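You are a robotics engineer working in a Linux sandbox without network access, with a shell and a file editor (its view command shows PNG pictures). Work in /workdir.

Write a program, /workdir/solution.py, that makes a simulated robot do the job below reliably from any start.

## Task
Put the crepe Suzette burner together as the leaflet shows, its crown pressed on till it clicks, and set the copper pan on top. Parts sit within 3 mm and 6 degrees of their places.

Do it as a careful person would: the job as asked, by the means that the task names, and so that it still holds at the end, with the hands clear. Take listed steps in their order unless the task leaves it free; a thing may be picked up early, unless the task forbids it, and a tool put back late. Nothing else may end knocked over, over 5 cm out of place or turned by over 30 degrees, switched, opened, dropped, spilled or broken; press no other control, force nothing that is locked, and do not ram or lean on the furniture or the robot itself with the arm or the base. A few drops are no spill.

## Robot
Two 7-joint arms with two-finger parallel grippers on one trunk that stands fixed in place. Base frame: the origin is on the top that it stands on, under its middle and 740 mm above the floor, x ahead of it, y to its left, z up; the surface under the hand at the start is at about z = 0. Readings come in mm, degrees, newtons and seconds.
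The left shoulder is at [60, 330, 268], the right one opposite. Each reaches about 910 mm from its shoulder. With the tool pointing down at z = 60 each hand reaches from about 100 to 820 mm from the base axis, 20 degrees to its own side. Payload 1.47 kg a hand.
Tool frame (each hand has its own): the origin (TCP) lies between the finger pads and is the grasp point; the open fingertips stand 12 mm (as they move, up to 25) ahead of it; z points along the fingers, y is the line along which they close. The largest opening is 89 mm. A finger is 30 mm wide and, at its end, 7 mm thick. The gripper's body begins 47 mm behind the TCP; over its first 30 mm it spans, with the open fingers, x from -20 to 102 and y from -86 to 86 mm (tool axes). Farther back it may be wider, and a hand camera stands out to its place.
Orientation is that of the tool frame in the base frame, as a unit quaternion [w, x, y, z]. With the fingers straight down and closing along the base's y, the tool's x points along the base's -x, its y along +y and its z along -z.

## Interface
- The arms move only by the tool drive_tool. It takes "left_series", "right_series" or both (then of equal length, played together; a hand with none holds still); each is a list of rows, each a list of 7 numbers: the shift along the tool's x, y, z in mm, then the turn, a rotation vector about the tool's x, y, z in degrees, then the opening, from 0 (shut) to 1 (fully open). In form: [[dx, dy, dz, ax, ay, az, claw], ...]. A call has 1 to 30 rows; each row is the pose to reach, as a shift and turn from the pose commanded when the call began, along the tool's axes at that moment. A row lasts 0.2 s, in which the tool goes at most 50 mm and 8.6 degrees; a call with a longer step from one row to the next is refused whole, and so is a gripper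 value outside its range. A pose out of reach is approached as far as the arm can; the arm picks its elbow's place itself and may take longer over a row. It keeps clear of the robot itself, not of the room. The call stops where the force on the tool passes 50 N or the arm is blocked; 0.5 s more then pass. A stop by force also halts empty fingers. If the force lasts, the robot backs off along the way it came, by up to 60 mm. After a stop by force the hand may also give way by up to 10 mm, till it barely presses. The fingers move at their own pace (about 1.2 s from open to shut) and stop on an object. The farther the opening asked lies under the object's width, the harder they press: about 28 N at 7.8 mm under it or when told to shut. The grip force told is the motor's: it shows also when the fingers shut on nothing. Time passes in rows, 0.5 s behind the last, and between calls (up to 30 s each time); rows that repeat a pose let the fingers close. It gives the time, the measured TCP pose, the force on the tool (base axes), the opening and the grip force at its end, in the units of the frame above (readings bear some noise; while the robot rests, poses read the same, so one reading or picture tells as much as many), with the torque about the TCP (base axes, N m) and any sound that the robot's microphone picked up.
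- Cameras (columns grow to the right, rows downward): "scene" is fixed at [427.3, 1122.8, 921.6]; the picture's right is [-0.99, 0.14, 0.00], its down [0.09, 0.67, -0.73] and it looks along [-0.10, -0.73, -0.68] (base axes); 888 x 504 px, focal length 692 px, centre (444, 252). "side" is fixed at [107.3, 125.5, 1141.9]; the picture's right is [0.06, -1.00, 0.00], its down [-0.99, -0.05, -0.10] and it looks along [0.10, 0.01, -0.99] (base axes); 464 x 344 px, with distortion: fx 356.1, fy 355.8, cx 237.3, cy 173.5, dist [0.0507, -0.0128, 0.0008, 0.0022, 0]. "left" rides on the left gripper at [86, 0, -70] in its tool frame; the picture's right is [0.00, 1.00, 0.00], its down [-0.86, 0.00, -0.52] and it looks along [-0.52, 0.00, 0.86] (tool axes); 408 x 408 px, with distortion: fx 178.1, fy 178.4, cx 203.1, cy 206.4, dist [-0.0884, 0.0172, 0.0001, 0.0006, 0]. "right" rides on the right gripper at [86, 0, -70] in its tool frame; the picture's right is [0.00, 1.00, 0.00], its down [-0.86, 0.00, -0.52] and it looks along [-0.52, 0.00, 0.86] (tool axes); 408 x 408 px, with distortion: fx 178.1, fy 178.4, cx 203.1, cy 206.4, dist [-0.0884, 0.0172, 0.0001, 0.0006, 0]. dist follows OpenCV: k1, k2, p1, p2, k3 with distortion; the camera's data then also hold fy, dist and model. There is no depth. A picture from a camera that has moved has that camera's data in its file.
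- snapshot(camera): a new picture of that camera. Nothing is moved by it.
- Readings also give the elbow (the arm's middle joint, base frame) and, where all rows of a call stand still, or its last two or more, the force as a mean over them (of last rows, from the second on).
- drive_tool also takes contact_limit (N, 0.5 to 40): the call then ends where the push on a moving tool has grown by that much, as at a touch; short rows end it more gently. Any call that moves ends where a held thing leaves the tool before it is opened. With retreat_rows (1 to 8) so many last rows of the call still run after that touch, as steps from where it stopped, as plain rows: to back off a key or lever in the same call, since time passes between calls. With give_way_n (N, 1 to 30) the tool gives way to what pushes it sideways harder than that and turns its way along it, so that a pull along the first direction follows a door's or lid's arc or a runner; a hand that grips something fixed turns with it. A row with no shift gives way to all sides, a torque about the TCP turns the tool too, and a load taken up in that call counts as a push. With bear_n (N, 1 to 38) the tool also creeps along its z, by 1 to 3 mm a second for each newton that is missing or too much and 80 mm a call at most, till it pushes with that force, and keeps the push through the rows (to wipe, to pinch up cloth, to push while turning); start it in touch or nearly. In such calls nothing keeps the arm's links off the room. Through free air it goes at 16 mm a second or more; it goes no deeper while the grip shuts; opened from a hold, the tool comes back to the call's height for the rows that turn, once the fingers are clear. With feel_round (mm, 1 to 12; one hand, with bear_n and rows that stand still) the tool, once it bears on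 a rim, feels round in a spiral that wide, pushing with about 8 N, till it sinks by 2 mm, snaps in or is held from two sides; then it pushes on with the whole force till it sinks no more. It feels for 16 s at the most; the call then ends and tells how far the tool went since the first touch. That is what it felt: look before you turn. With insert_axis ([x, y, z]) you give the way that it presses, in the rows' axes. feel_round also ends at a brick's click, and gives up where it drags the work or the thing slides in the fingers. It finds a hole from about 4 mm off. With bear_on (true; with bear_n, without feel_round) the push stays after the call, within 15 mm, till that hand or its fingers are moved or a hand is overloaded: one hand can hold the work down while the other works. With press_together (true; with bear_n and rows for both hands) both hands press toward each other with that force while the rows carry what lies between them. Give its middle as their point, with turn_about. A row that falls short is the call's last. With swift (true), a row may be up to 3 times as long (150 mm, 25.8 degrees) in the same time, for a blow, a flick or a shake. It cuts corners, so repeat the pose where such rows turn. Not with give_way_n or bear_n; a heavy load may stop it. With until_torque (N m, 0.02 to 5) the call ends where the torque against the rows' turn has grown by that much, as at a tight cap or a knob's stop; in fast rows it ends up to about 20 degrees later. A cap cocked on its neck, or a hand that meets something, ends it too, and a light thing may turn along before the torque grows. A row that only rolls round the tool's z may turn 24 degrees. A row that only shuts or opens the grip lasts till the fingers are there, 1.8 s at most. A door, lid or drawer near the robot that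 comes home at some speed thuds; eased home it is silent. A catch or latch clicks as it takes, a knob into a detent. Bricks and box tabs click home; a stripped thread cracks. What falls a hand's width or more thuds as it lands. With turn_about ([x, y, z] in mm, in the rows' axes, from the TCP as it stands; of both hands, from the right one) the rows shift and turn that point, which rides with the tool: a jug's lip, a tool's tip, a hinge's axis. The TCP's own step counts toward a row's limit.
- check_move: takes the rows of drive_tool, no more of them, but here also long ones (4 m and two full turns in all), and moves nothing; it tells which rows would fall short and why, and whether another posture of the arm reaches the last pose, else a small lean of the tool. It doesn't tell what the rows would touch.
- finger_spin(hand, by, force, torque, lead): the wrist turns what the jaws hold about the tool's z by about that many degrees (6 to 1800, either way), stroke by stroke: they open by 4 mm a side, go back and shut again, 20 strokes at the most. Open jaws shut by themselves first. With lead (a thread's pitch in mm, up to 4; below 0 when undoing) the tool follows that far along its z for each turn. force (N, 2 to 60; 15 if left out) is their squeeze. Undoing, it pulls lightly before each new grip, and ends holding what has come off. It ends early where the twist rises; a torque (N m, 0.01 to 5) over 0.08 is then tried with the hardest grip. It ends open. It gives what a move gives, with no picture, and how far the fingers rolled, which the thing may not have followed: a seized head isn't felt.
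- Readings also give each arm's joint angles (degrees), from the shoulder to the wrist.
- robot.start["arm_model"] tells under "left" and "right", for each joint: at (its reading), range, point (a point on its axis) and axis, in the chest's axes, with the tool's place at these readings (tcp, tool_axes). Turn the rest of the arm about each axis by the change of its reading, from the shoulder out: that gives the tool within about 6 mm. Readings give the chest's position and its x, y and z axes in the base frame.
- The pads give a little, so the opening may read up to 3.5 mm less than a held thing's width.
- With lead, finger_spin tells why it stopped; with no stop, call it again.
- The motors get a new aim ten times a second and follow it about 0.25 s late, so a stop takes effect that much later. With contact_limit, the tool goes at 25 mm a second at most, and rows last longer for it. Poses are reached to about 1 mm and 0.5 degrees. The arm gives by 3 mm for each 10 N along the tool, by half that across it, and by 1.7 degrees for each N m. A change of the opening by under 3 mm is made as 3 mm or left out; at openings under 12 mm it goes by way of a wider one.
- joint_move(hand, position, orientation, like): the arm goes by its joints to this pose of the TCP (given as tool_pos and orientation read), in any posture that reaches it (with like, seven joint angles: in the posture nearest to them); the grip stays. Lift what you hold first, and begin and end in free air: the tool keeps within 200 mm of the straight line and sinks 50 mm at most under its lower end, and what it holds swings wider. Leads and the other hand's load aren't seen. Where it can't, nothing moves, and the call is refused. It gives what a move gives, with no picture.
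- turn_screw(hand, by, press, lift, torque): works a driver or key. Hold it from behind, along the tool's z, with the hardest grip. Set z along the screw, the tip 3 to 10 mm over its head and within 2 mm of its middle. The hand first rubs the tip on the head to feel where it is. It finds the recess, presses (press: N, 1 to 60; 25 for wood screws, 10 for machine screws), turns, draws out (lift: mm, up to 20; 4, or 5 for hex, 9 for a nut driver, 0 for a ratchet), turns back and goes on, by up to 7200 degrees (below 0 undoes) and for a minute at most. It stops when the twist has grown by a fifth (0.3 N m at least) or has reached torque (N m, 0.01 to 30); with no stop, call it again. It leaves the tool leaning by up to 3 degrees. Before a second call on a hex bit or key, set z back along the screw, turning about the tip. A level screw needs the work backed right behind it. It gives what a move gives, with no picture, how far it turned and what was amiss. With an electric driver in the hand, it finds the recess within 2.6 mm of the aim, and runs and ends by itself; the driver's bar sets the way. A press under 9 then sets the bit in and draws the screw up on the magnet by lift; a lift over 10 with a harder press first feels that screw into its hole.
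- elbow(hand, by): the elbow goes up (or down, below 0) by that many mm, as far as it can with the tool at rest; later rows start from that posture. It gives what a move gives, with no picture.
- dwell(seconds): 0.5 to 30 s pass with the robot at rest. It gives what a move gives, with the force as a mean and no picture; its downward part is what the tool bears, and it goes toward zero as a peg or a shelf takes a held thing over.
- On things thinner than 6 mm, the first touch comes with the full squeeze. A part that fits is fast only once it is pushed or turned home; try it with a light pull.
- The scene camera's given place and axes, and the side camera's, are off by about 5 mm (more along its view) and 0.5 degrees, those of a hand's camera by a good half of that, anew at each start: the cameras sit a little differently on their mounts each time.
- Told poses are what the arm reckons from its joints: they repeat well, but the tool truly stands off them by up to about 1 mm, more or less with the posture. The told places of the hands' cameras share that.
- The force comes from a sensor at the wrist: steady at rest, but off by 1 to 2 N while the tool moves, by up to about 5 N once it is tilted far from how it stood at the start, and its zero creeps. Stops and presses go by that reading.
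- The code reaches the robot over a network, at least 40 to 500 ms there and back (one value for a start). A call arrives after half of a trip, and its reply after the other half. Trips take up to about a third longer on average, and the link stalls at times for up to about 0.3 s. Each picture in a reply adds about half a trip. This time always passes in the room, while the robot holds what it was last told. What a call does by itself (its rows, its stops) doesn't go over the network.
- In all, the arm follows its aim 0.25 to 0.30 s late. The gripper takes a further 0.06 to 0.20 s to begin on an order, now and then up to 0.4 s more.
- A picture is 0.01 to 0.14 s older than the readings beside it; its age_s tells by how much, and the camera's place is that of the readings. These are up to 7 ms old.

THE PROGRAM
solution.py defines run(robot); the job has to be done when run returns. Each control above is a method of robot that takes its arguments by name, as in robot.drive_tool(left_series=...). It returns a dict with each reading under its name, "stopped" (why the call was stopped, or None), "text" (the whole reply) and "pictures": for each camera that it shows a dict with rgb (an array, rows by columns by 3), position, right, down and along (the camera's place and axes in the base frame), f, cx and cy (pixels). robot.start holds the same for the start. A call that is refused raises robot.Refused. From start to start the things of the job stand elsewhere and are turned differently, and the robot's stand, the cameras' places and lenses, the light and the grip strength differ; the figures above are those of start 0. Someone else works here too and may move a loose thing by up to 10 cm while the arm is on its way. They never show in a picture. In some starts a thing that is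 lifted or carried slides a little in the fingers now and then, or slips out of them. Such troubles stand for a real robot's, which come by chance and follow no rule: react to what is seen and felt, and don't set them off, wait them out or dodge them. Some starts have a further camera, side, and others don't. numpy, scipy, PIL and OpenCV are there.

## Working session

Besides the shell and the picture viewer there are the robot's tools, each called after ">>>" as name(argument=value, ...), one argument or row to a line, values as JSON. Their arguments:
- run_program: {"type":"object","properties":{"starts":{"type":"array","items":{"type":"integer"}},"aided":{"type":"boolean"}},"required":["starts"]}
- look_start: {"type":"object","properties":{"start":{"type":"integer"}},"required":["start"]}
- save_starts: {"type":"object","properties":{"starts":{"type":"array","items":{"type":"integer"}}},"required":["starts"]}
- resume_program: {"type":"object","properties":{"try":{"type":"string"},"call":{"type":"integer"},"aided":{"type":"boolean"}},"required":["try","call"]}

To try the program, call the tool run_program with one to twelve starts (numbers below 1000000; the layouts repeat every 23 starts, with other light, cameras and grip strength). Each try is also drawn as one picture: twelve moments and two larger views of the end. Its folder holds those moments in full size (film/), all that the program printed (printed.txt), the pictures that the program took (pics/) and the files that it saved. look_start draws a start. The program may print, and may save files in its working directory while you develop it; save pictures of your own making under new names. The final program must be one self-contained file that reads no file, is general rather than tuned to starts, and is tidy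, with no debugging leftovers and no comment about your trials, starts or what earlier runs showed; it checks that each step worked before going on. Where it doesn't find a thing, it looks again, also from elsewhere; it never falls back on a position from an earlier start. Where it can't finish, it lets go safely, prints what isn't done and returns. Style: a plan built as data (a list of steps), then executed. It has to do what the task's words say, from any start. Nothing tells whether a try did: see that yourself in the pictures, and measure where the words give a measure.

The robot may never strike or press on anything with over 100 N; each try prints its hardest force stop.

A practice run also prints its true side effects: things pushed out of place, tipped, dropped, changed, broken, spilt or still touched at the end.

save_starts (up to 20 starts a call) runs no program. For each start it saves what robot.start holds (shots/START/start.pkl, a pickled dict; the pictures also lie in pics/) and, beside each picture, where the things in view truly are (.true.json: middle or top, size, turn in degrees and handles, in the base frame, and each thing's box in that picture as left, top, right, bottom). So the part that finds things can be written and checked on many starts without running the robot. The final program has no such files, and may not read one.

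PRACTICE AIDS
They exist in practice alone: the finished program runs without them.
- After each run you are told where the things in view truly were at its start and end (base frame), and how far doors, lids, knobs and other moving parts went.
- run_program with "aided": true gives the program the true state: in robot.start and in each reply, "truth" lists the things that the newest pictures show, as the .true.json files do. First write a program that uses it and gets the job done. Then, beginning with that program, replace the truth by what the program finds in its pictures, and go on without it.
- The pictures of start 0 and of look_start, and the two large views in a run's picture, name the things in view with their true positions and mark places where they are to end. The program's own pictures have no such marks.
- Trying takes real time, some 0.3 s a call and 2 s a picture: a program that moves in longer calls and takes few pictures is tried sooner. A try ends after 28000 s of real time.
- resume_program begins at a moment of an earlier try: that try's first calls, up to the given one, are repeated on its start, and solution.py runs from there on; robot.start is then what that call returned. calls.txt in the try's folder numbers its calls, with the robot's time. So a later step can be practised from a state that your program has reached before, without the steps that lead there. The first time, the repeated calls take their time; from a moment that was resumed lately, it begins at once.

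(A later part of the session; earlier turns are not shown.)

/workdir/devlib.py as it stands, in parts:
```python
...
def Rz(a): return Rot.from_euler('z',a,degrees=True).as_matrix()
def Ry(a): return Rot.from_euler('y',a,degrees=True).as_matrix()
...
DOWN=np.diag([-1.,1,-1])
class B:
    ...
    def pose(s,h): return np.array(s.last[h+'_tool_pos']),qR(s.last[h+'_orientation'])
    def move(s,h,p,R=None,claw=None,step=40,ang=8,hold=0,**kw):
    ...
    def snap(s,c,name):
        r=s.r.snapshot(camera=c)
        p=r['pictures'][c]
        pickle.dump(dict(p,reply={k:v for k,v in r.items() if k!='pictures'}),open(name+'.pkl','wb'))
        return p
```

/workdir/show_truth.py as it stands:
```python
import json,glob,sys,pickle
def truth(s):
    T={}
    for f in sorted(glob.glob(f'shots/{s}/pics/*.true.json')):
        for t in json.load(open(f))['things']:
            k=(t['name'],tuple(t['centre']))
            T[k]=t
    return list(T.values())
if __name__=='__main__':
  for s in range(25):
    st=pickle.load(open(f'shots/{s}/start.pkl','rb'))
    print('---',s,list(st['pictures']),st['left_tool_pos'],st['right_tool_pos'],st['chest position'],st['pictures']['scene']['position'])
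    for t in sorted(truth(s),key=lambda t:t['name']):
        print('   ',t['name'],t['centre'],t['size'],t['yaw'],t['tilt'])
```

```bash
cd /workdir; ls runs/003_start0 runs/003_start0/pics | head -70; head -20 runs/003_start0/calls.txt
cat > geo.py <<'E'
import numpy as np, cv2, pickle
def proj(p,X):
    X=np.asarray(X,float); d=X-p['position']
    z=d@p['along']; x=d@p['right']/z; y=d@p['down']/z
    if 'dist' in p:
        k1,k2,p1,p2,k3=p['dist']; r2=x*x+y*y; g=1+k1*r2+k2*r2**2+k3*r2**3
        x,y=x*g+2*p1*x*y+p2*(r2+2*x*x), y*g+p1*(r2+2*y*y)+2*p2*x*y
    return np.stack([p['cx']+p['f']*x,p['cy']+p.get('fy',p['f'])*y],-1)
def ortho(p,o,u,v,w,h,s):
    gx,gy=np.meshgrid(np.arange(w)*s,np.arange(h)*s)
    X=np.array(o)+gx[...,None]*np.array(u)+gy[...,None]*np.array(v)
    uv=proj(p,X).astype(np.float32)
    return cv2.remap(p['rgb'],uv[...,0],uv[...,1],cv2.INTER_CUBIC)
def save(n,im): cv2.imwrite(n,cv2.cvtColor(np.ascontiguousarray(im),cv2.COLOR_RGB2BGR))
def grid(ims,n):
    ims=list(ims)
    while len(ims)%n: ims.append(np.zeros_like(ims[0]))
    return np.vstack([np.hstack(ims[i:i+n]) for i in range(0,len(ims),n)])
E
python3 -c "
from geo import *
import glob
f=glob.glob('runs/003_start0/**/leaf0.pkl',recursive=True); print(f)
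d=f[0][:-5]
ims=[pickle.load(open(f'{d}{k}.pkl','rb'))['rgb'][::-1,::-1] for k in range(12)]
save('v/leaf.png',grid(ims,4))
"
```

```text
runs/003_start0:
calls.txt
film
film.png
leaf0.pkl
leaf1.pkl
leaf10.pkl
leaf11.pkl
leaf2.pkl
leaf3.pkl
leaf4.pkl
leaf5.pkl
leaf6.pkl
leaf7.pkl
leaf8.pkl
leaf9.pkl
pics
printed.txt
solution.py

runs/003_start0/pics:
000_left.json
000_left.png
000_right.json
000_right.png
000_scene.json
000_scene.png
000_side.json
000_side.png
005_right.json
005_right.png
008_right.json
008_right.png
012_right.json
012_right.png
015_right.json
015_right.png
019_right.json
019_right.png
022_right.json
022_right.png
026_right.json
026_right.png
029_right.json
029_right.png
033_right.json
033_right.png
036_right.json
036_right.png
040_right.json
040_right.png
043_right.json
043_right.png
1 2.2 s drive_tool
2 4.0 s drive_tool
3 5.4 s drive_tool
4 5.5 s snapshot
5 7.5 s drive_tool
6 8.9 s drive_tool
7 9.0 s snapshot
8 10.2 s drive_tool
9 12.4 s drive_tool
10 12.5 s snapshot
11 14.5 s drive_tool
12 16.0 s drive_tool
13 16.1 s snapshot
14 19.1 s drive_tool
15 20.6 s drive_tool
16 20.6 s snapshot
17 22.0 s drive_tool
18 23.4 s drive_tool
19 23.5 s snapshot
20 25.5 s drive_tool
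['runs/003_start0/leaf0.pkl']
```

View /workdir/v/leaf.png

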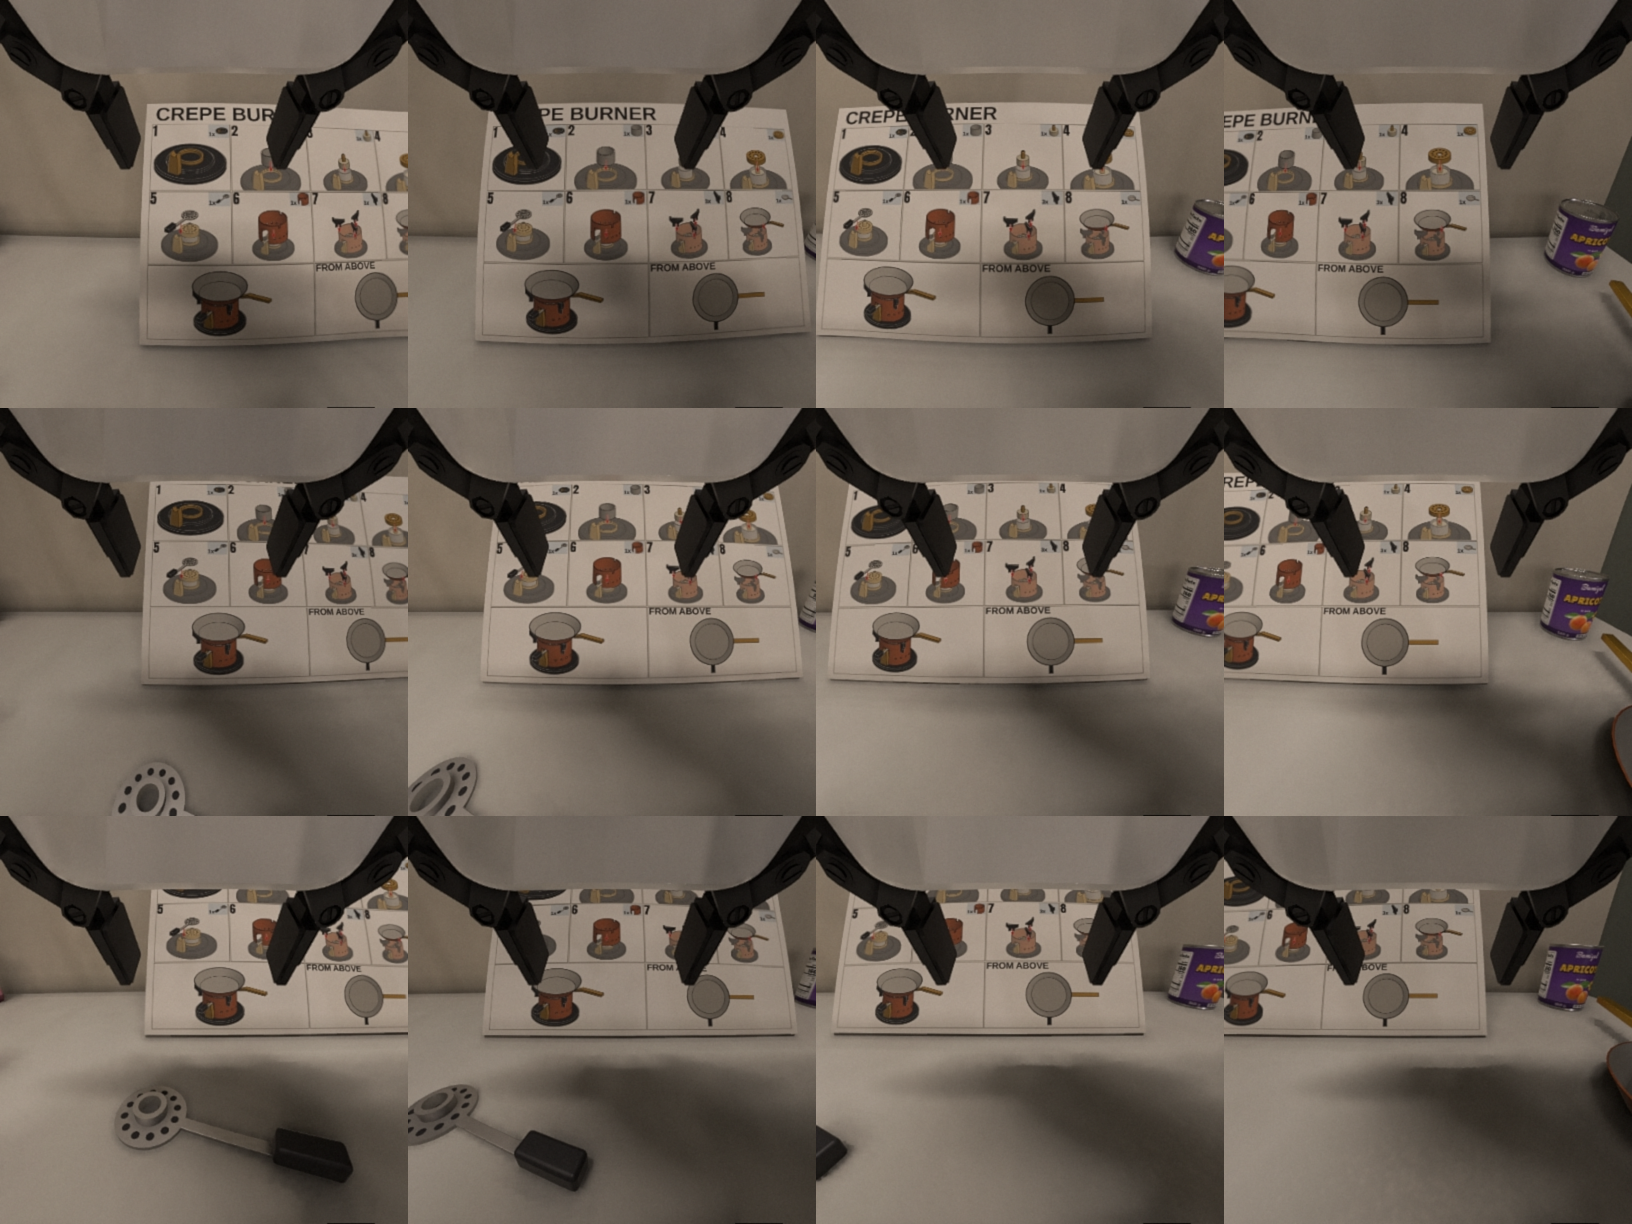

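```bash
cd /workdir; cat > e1.py <<'E'
def run(robot):
    b=B(robot)
    r=b.move('left',[300,500,330])
    b.move('right',[400,29,303],DOWN@Rz(90))
    b.move('right',[400,29,303],DOWN@Rz(179))
    R=Ry(-45)@DOWN@Rz(180)
    b.move('right',[450,29,303],R)
    k=0
    u=np.array([math.sin(math.radians(35)),0,math.cos(math.radians(35))]); n=np.array([-u[2],0,u[0]])
    for s in (195,110,45):
        for y in (185,85,-15,-115):
            p=np.array([569,y,0])+u*s+n*32
            r=b.move('right',p,R,hold=2,step=25)
            print(r['stopped'],r['right_tool_pos'],p)
            b.snap('right',f'leaf{k}'); k+=1
E
cat devlib.py e1.py > solution.py
```

```text
(no output)
```

>>> run_program(
  starts=[0],
)

```text
start 0: the program ran to its end; ended at 39 s after 28 calls; force stops 0; side effects: none; picture: runs/004_start0/film.png
truly, at the start (base frame, mm): burner base middle [194.0, 187.0, 36.0], turned 8.0 degrees; fuel cup middle [195.0, 392.0, 18.0], turned -125.0 degrees; wick block middle [484.0, 403.0, 27.0], turned 21.0 degrees; flame regulator middle [446.0, 162.0, 8.0], turned -18.0 degrees; copper wind guard middle [138.0, -127.0, 42.0], turned 14.0 degrees; pan support middle [323.0, 493.0, 29.0], turned -92.0 degrees; pan support middle [368.0, 492.0, 29.0], turned -92.0 degrees; pan support middle [413.0, 490.0, 29.0], turned -92.0 degrees; copper pan middle [480.0, -332.0, 22.0], turned -15.0 degrees; burner crown middle [390.0, 322.0, 7.0], turned -42.0 degrees; slotted block middle [368.0, 490.0, 8.0], turned -92.0 degrees; leaflet middle [665.0, 36.0, 133.0], turned -90.0 degrees
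truly, at the end (base frame, mm): burner base middle [194.0, 187.0, 36.0], turned 8.0 degrees; fuel cup middle [195.0, 392.0, 18.0], turned -125.0 degrees; wick block middle [484.0, 403.0, 27.0], turned 21.0 degrees; flame regulator middle [446.0, 162.0, 8.0], turned -18.0 degrees; copper wind guard middle [138.0, -127.0, 42.0], turned 14.0 degrees; pan support middle [323.0, 493.0, 29.0], turned -92.0 degrees; pan support middle [368.0, 492.0, 29.0], turned -92.0 degrees; pan support middle [413.0, 490.0, 29.0], turned -92.0 degrees; copper pan middle [480.0, -332.0, 22.0], turned -15.0 degrees; burner crown middle [390.0, 322.0, 7.0], turned -42.0 degrees; leaflet middle [671.0, 35.0, 133.0], turned -90.0 degrees; can of fruit middle [707.0, -370.0, 58.0], turned -96.0 degrees; slotted block middle [368.0, 490.0, 8.0], turned -92.0 degrees
None [654.8, 185.0, 177.7] [654.63453967 185.         178.0890946 ]
None [654.2, 85.2, 178.5] [654.63453967  85.         178.0890946 ]
None [655.2, -15.1, 177.7] [654.63453967 -15.         178.0890946 ]
None [654.0, -114.6, 177.6] [ 654.63453967 -115.          178.0890946 ]
None [605.9, 185.2, 109.2] [605.88054258 185.         108.46117084]
None [606.1, 84.8, 108.6] [605.88054258  85.         108.46117084]
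None [605.4, -15.1, 109.1] [605.88054258 -15.         108.46117084]
None [606.2, -114.5, 108.1] [ 605.88054258 -115.          108.46117084]
None [568.5, 184.8, 56.6] [568.59807422 185.          55.21628796]
None [568.6, 84.7, 55.4] [568.59807422  85.          55.21628796]
None [568.3, -14.4, 54.1] [568.59807422 -15.          55.21628796]
None [568.7, -115.7, 55.5] [ 568.59807422 -115.           55.21628796]
```

```bash
cd /workdir; python3 -c "
from geo import *
d='runs/004_start0/leaf'
ims=[pickle.load(open(f'{d}{k}.pkl','rb'))['rgb'] for k in range(12)]
save('v/leaf.png',np.clip(grid(ims,4)*1.5,0,255).astype(np.uint8))
"
```

```text
(no output)
```

View /workdir/v/leaf.png

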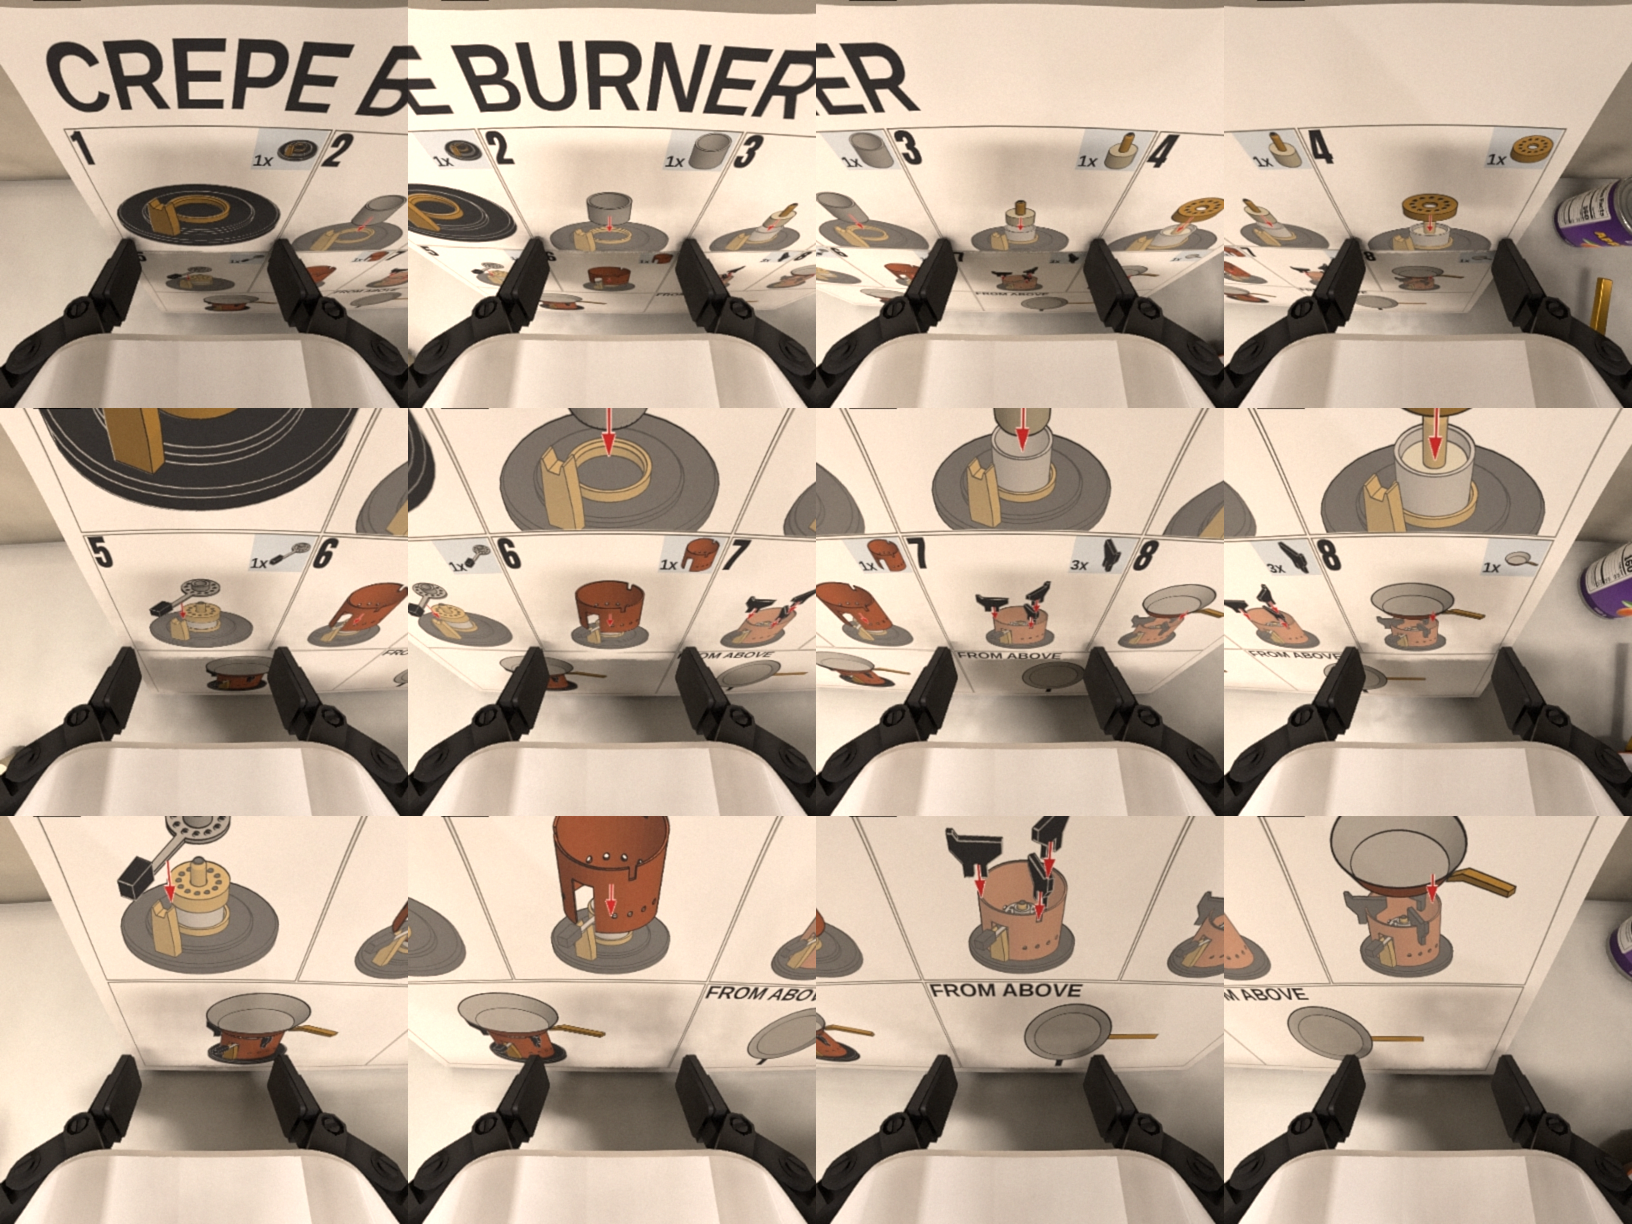

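```bash
cd /workdir; python3 -c "
from geo import *
import math
d='runs/004_start0/leaf'
P=[pickle.load(open(f'{d}{k}.pkl','rb')) for k in range(12)]
a=math.radians(35)
u=np.array([math.sin(a),0,math.cos(a)])
ims=[]
for k,(s,y) in zip([4,5,6,7,8,9,10,11,8,9,10,11],[(265,185),(265,85),(265,-15),(265,-115),(200,185),(200,85),(200,-15),(200,-115),(110,185),(110,135),(110,-15),(110,-65)]):
    ims.append(ortho(P[k],np.array([575,y+55,0])+u*s,[0,-1,0],-u,440,440,0.25))
save('v/leaf.png',np.clip(grid(ims,4)*1.5,0,255).astype(np.uint8))
"
```

```text
(no output)
```

View /workdir/v/leaf.png

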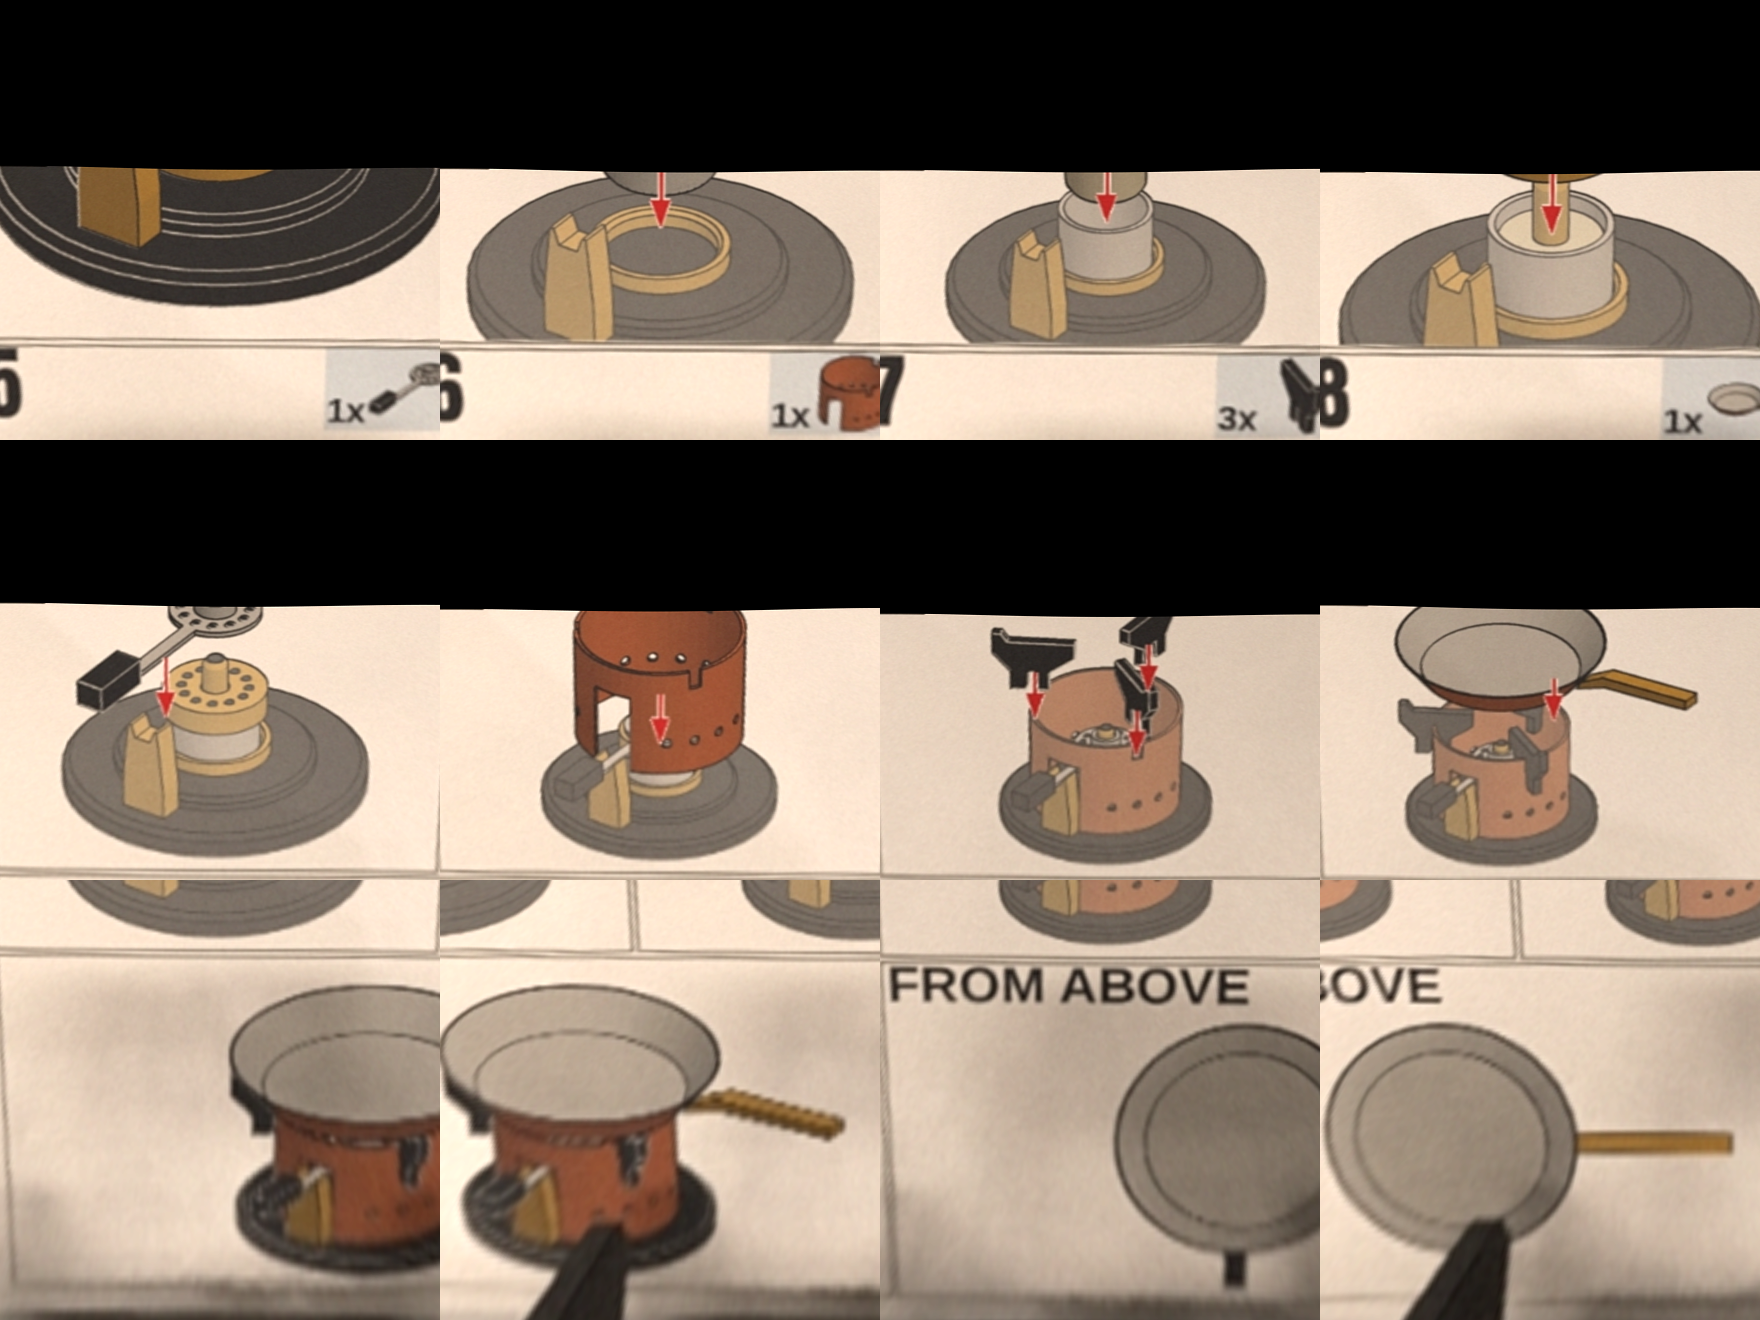

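```bash
cd /workdir
cat > e1.py <<'E'
def viewpose(t,az,tilt,dist):
    R=Rz(az)@Ry(-tilt)@DOWN
    a=math.radians(12)
    d=R@np.array([-math.sin(a),0,math.cos(a)])
    c=np.array(t,float)-d*dist
    return c-R@np.array([86,0,-70.]),R
def run(robot):
    b=B(robot)
    T={}
    for t in robot.start['truth']: T.setdefault(t['name'],[]).append(t)
    print(robot.start['text'])
    def tour(h,name,t,views,zs=200):
        for k,(az,tilt,dist) in enumerate(views):
            p,R=viewpose(t,az,tilt,dist)
            c=b.pose(h)[0]
            b.move(h,[c[0],c[1],max(c[2],zs)])
            b.move(h,[p[0],p[1],max(p[2],zs)],R)
            r=b.move(h,p,R,hold=2)
            print(name,k,r['stopped'],np.round(p),r[h+'_tool_pos'],r[h+'_joint angles'])
            b.snap(h,f'{name}{k}')
        c=b.pose(h)[0]
        b.move(h,[c[0],c[1],max(c[2],zs)])
    print(robot.check_move(left_series=[[0,0,100,0,0,0,1],[-600,0,100,0,0,0,1],[0,0,0,0,0,200,1]]))
    b.move('right',[350,-450,300])
    c=lambda n,z,i=0:[*T[n][i]['centre'][:2],z]
    tour('left','cup',c('fuel cup',20),[(0,-12,135),(-90,-12,135),(-90,40,110),(-170,30,110)])
    tour('left','wick',c('wick block',30),[(-170,-12,135),(-90,-12,135),(-90,45,100),(0,30,110)])
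    tour('left','crown',c('burner crown',10),[(0,-12,125),(-90,-12,125),(-90,45,100),(-170,30,100)])
    tour('left','supp',c('pan support',30,1),[(-170,-12,145),(-90,-12,145),(-90,40,130),(-13,40,120),(-13,55,130),(20,50,130),(77,-12,145)])
    tour('left','reg',c('flame regulator',10),[(0,-12,135),(-90,-12,135),(-90,30,110),(-170,30,110)])
    b.move('left',[350,450,300],DOWN@Rz(90))
    tour('right','guard',c('copper wind guard',50),[(0,-12,190),(90,-12,190),(170,-12,190),(90,35,170),(20,35,170),(0,45,170)])
    tour('right','pan',c('copper pan',30),[(0,-12,220),(-90,-12,220),(-90,40,190),(0,20,190)])
E
cat devlib.py e1.py > solution.py
```

```text
(no output)
```

>>> run_program(
  starts=[4],
  aided=true,
)

```text
start 4: the program ran to its end; ended at 202 s after 142 calls; force stops 0; side effects: none; picture: runs/005_start4/film.png
truly, at the start (base frame, mm): burner base middle [237.0, -324.0, 36.0], turned -96.0 degrees; fuel cup middle [286.0, 92.0, 18.0], turned 116.0 degrees; wick block middle [172.0, 9.0, 27.0], turned 44.0 degrees; flame regulator middle [179.0, -100.0, 8.0], turned -94.0 degrees; copper wind guard middle [425.0, -198.0, 42.0], turned -72.0 degrees; pan support middle [419.0, -14.0, 29.0], turned -103.0 degrees; pan support middle [463.0, -24.0, 29.0], turned -103.0 degrees; pan support middle [507.0, -34.0, 29.0], turned -103.0 degrees; copper pan middle [360.0, -571.0, 22.0], turned 178.0 degrees; burner crown middle [322.0, 264.0, 7.0], turned 56.0 degrees; slotted block middle [463.0, -26.0, 8.0], turned -103.0 degrees; leaflet middle [675.0, -313.0, 133.0], turned -90.0 degrees; bag of sugar middle [707.0, 270.0, 69.0], turned -100.0 degrees
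truly, at the end (base frame, mm): burner base middle [237.0, -324.0, 36.0], turned -96.0 degrees; fuel cup middle [286.0, 92.0, 18.0], turned 116.0 degrees; wick block middle [266.0, -7.0, 27.0], turned 38.0 degrees; flame regulator middle [179.0, -100.0, 8.0], turned -94.0 degrees; copper wind guard middle [425.0, -198.0, 42.0], turned -72.0 degrees; pan support middle [419.0, -14.0, 29.0], turned -103.0 degrees; pan support middle [463.0, -24.0, 29.0], turned -103.0 degrees; pan support middle [507.0, -34.0, 29.0], turned -103.0 degrees; copper pan middle [360.0, -571.0, 22.0], turned 178.0 degrees; burner crown middle [322.0, 264.0, 7.0], turned 56.0 degrees; slotted block middle [463.0, -26.0, 8.0], turned -103.0 degrees; leaflet middle [675.0, -313.0, 133.0], turned -90.0 degrees; can of fruit middle [707.0, -770.0, 58.0], turned -96.0 degrees
.3, -62.0, -91.5, 139.9, -61.6, 74.4, -124.1]
crown 1 None [322. 194.  49.] [320.0, 193.2, 77.7] [128.5, -115.8, -71.5, 149.1, -87.4, 133.5, -175.4]
crown 2 None [322. 238.  76.] [319.8, 204.5, 199.6] [130.8, -115.9, -45.4, 144.6, -67.7, 132.3, -175.3]
crown 3 None [280. 257.  67.] [317.6, 204.2, 200.6] [130.9, -115.8, -45.2, 144.7, -67.3, 132.2, -175.4]
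supp 0 None [394. -36.  89.] [318.5, 195.6, 201.4] [133.6, -115.1, -45.2, 143.7, -67.8, 132.9, -175.6]
supp 1 None [463. -94.  89.] [404.6, 23.5, 196.9] [170.4, -104.3, -51.1, 109.9, -91.1, 137.0, -175.4]
supp 2 None [463. -32. 112.] [405.2, 23.1, 199.0] [168.8, -102.7, -52.4, 109.9, -89.4, 134.6, -175.1]
supp 3 None [479. -28. 106.] [478.8, -27.9, 105.4] [150.0, -94.5, -84.8, 133.4, -129.9, 95.5, -94.3]
supp 4 None [450. -21. 111.] [450.2, -21.8, 111.1] [147.5, -88.5, -91.6, 144.9, -144.7, 96.0, -82.8]
supp 5 None [457. -26. 112.] [457.5, -26.3, 111.3] [171.7, -89.1, -85.6, 123.6, -128.2, 125.6, -59.3]
supp 6 None [479.  44.  89.] [478.1, 44.1, 87.8] [140.7, -95.7, -80.0, 116.5, -85.5, 90.8, -25.8]
reg 0 None [ 249. -100.   59.] [248.8, -100.6, 58.0] [171.6, -91.7, -85.3, 116.6, -78.1, 90.9, -71.2]
reg 1 None [ 179. -170.   59.] [234.5, -115.6, 199.4] [175.4, -45.2, -92.0, 107.5, -34.9, 78.9, -105.7]
reg 2 None [ 179. -136.   74.] [179.7, -136.3, 74.1] [167.1, -57.9, -100.3, 139.2, -98.6, 35.9, -134.0]
reg 3 None [ 144. -106.   74.] [165.8, -122.8, 200.9] [174.7, -115.2, -60.7, 134.7, -92.1, 98.3, -175.2]
guard 0 None [ 495. -198.  154.] [494.6, -197.7, 154.1] [-96.4, -39.1, 98.9, 112.4, 39.4, 78.8, 166.4]
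guard 1 None [ 425. -128.  154.] [424.7, -128.5, 154.0] [-59.8, -26.9, 88.3, 128.2, 18.5, 60.1, 106.5]
guard 2 None [ 356. -186.  154.] [355.6, -186.5, 154.4] [-5.2, -35.2, 37.1, 159.2, 19.4, 42.1, 24.9]
guard 3 None [ 425. -212.  158.] [424.0, -211.2, 157.0] [-21.0, -10.9, 21.7, 144.4, 48.4, 57.0, 58.7]
guard 4 None [ 412. -203.  158.] [411.6, -203.0, 158.8] [-20.9, -39.7, 54.2, 164.4, 81.6, 22.2, 122.2]
guard 5 None [ 393. -198.  154.] [399.4, -199.4, 199.9] [-5.3, -47.4, 48.2, 171.2, 55.1, 11.9, 164.9]
pan 0 None [ 430. -571.  164.] [431.0, -569.9, 162.9] [-54.1, 7.2, 24.8, 118.7, -9.6, 65.4, 155.6]
pan 1 None [ 360. -641.  164.] [360.4, -639.8, 163.2] [23.0, 69.3, -102.0, 115.9, 65.0, 103.5, 174.5]
pan 2 None [ 360. -532.  149.] [358.7, -581.7, 199.6] [35.3, 117.7, -129.2, 137.2, 84.0, 120.0, 175.6]
pan 3 None [ 364. -571.  155.] [363.6, -570.7, 155.1] [46.0, 86.0, -113.1, 146.8, 88.6, 103.1, 80.4]
```

```bash
cd /workdir; sed -n 20,36p runs/005_start4/printed.txt | cut -c1-900; python3 -c "
from geo import *
import glob
fs=[f for n in 'cup wick crown supp reg guard pan'.split() for f in sorted(glob.glob(f'runs/005_start4/{n}*.pkl'))]
ims=[]
for f in fs:
    im=pickle.load(open(f,'rb'))['rgb'][:300,54:354].copy()
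    cv2.putText(im,f.split('/')[-1][:-4],(3,14),0,0.5,(255,0,0)); ims.append(im)
save('v/a.png',grid(ims,7))
"
```

```text
{'stopped': None, 'text': 'left hand would fall short: row 2, 3 (row 2: the arm is stretched; short by 389.0 mm and 0.0 degrees; another posture of the arm reaches the last pose)', 'left hand would fall short': 'row 2, 3 (row 2: the arm is stretched; short by 389.0 mm and 0.0 degrees; another posture of the arm reaches the last pose)', 'truth': [{'name': 'burner base', 'centre': [237.0, -324.0, 36.0], 'size': [170.0, 170.0, 72.0], 'yaw': -96.0, 'tilt': 0, 'foot_top_z': [0.0, 72.0]}, {'name': 'fuel cup', 'centre': [286.0, 92.0, 18.0], 'size': [50.0, 50.0, 36.0], 'yaw': 116.0, 'tilt': 0, 'foot_top_z': [0.0, 36.0]}, {'name': 'wick block', 'centre': [172.0, 9.0, 27.0], 'size': [42.0, 42.0, 54.0], 'yaw': 44.0, 'tilt': 0, 'foot_top_z': [0.0, 54.0]}, {'name': 'flame regulator', 'centre': [179.0, -100.0, 8.0], 'size': [50.0, 145.0, 15.0], 'yaw': -94.0, 'tilt': 0, 'foot_top_z': [0.0, 15.0]}, {'na
cup 0 None [356.  92.  69.] [354.8, 92.7, 68.9] [29.9, 5.7, 5.7, 138.0, 8.8, 46.7, -151.1]
cup 1 None [286.  22.  69.] [286.7, 23.5, 68.2] [156.5, -51.3, -93.5, 132.6, -58.9, 74.6, -170.2]
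cup 2 None [286.  68.  89.] [284.8, 60.6, 196.7] [120.6, -115.8, -65.0, 156.9, -80.9, 90.6, -175.2]
cup 3 None [251.  86.  84.] [282.9, 59.6, 200.6] [121.4, -115.5, -64.1, 156.4, -79.8, 90.7, -175.7]
wick 0 None [103.  -3.  79.] [269.9, 53.2, 199.8] [126.8, -115.8, -61.9, 155.8, -79.9, 94.7, -175.4]
wick 1 None [172. -61.  79.] [172.0, -61.0, 139.7] [175.5, -32.7, -92.2, 124.7, -35.4, 71.7, -166.5]
wick 2 None [172. -17.  96.] [171.3, -16.7, 95.4] [128.1, -66.9, -98.2, 164.7, -125.9, 26.7, -133.0]
wick 3 None [208.   9.  94.] [207.8, 9.3, 93.7] [112.0, -11.2, -34.4, 154.4, -56.9, 43.7, -56.8]
crown 0 None [392. 264.  49.] [392.0, 264.1, 48.1] [103.3, -62.0, -91.5, 139.9, -61.6, 74.4, -124.1]
crown 1 None [322. 194.  49.] [320.0, 193.2, 77.7] [128.5, -115.8, -71.5, 149.1, -87.4, 133.5, -175.4]
crown 2 None [322. 238.  76.] [319.8, 204.5, 199.6] [130.8, -115.9, -45.4, 144.6, -67.7, 132.3, -175.3]
crown 3 None [280. 257.  67.] [317.6, 204.2, 200.6] [130.9, -115.8, -45.2, 144.7, -67.3, 132.2, -175.4]
supp 0 None [394. -36.  89.] [318.5, 195.6, 201.4] [133.6, -115.1, -45.2, 143.7, -67.8, 132.9, -175.6]
supp 1 None [463. -94.  89.] [404.6, 23.5, 196.9] [170.4, -104.3, -51.1, 109.9, -91.1, 137.0, -175.4]
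supp 2 None [463. -32. 112.] [405.2, 23.1, 199.0] [168.8, -102.7, -52.4, 109.9, -89.4, 134.6, -175.1]
supp 3 None [479. -28. 106.] [478.8, -27.9, 105.4] [150.0, -94.5, -84.8, 133.4, -129.9, 95.5, -94.3]
```

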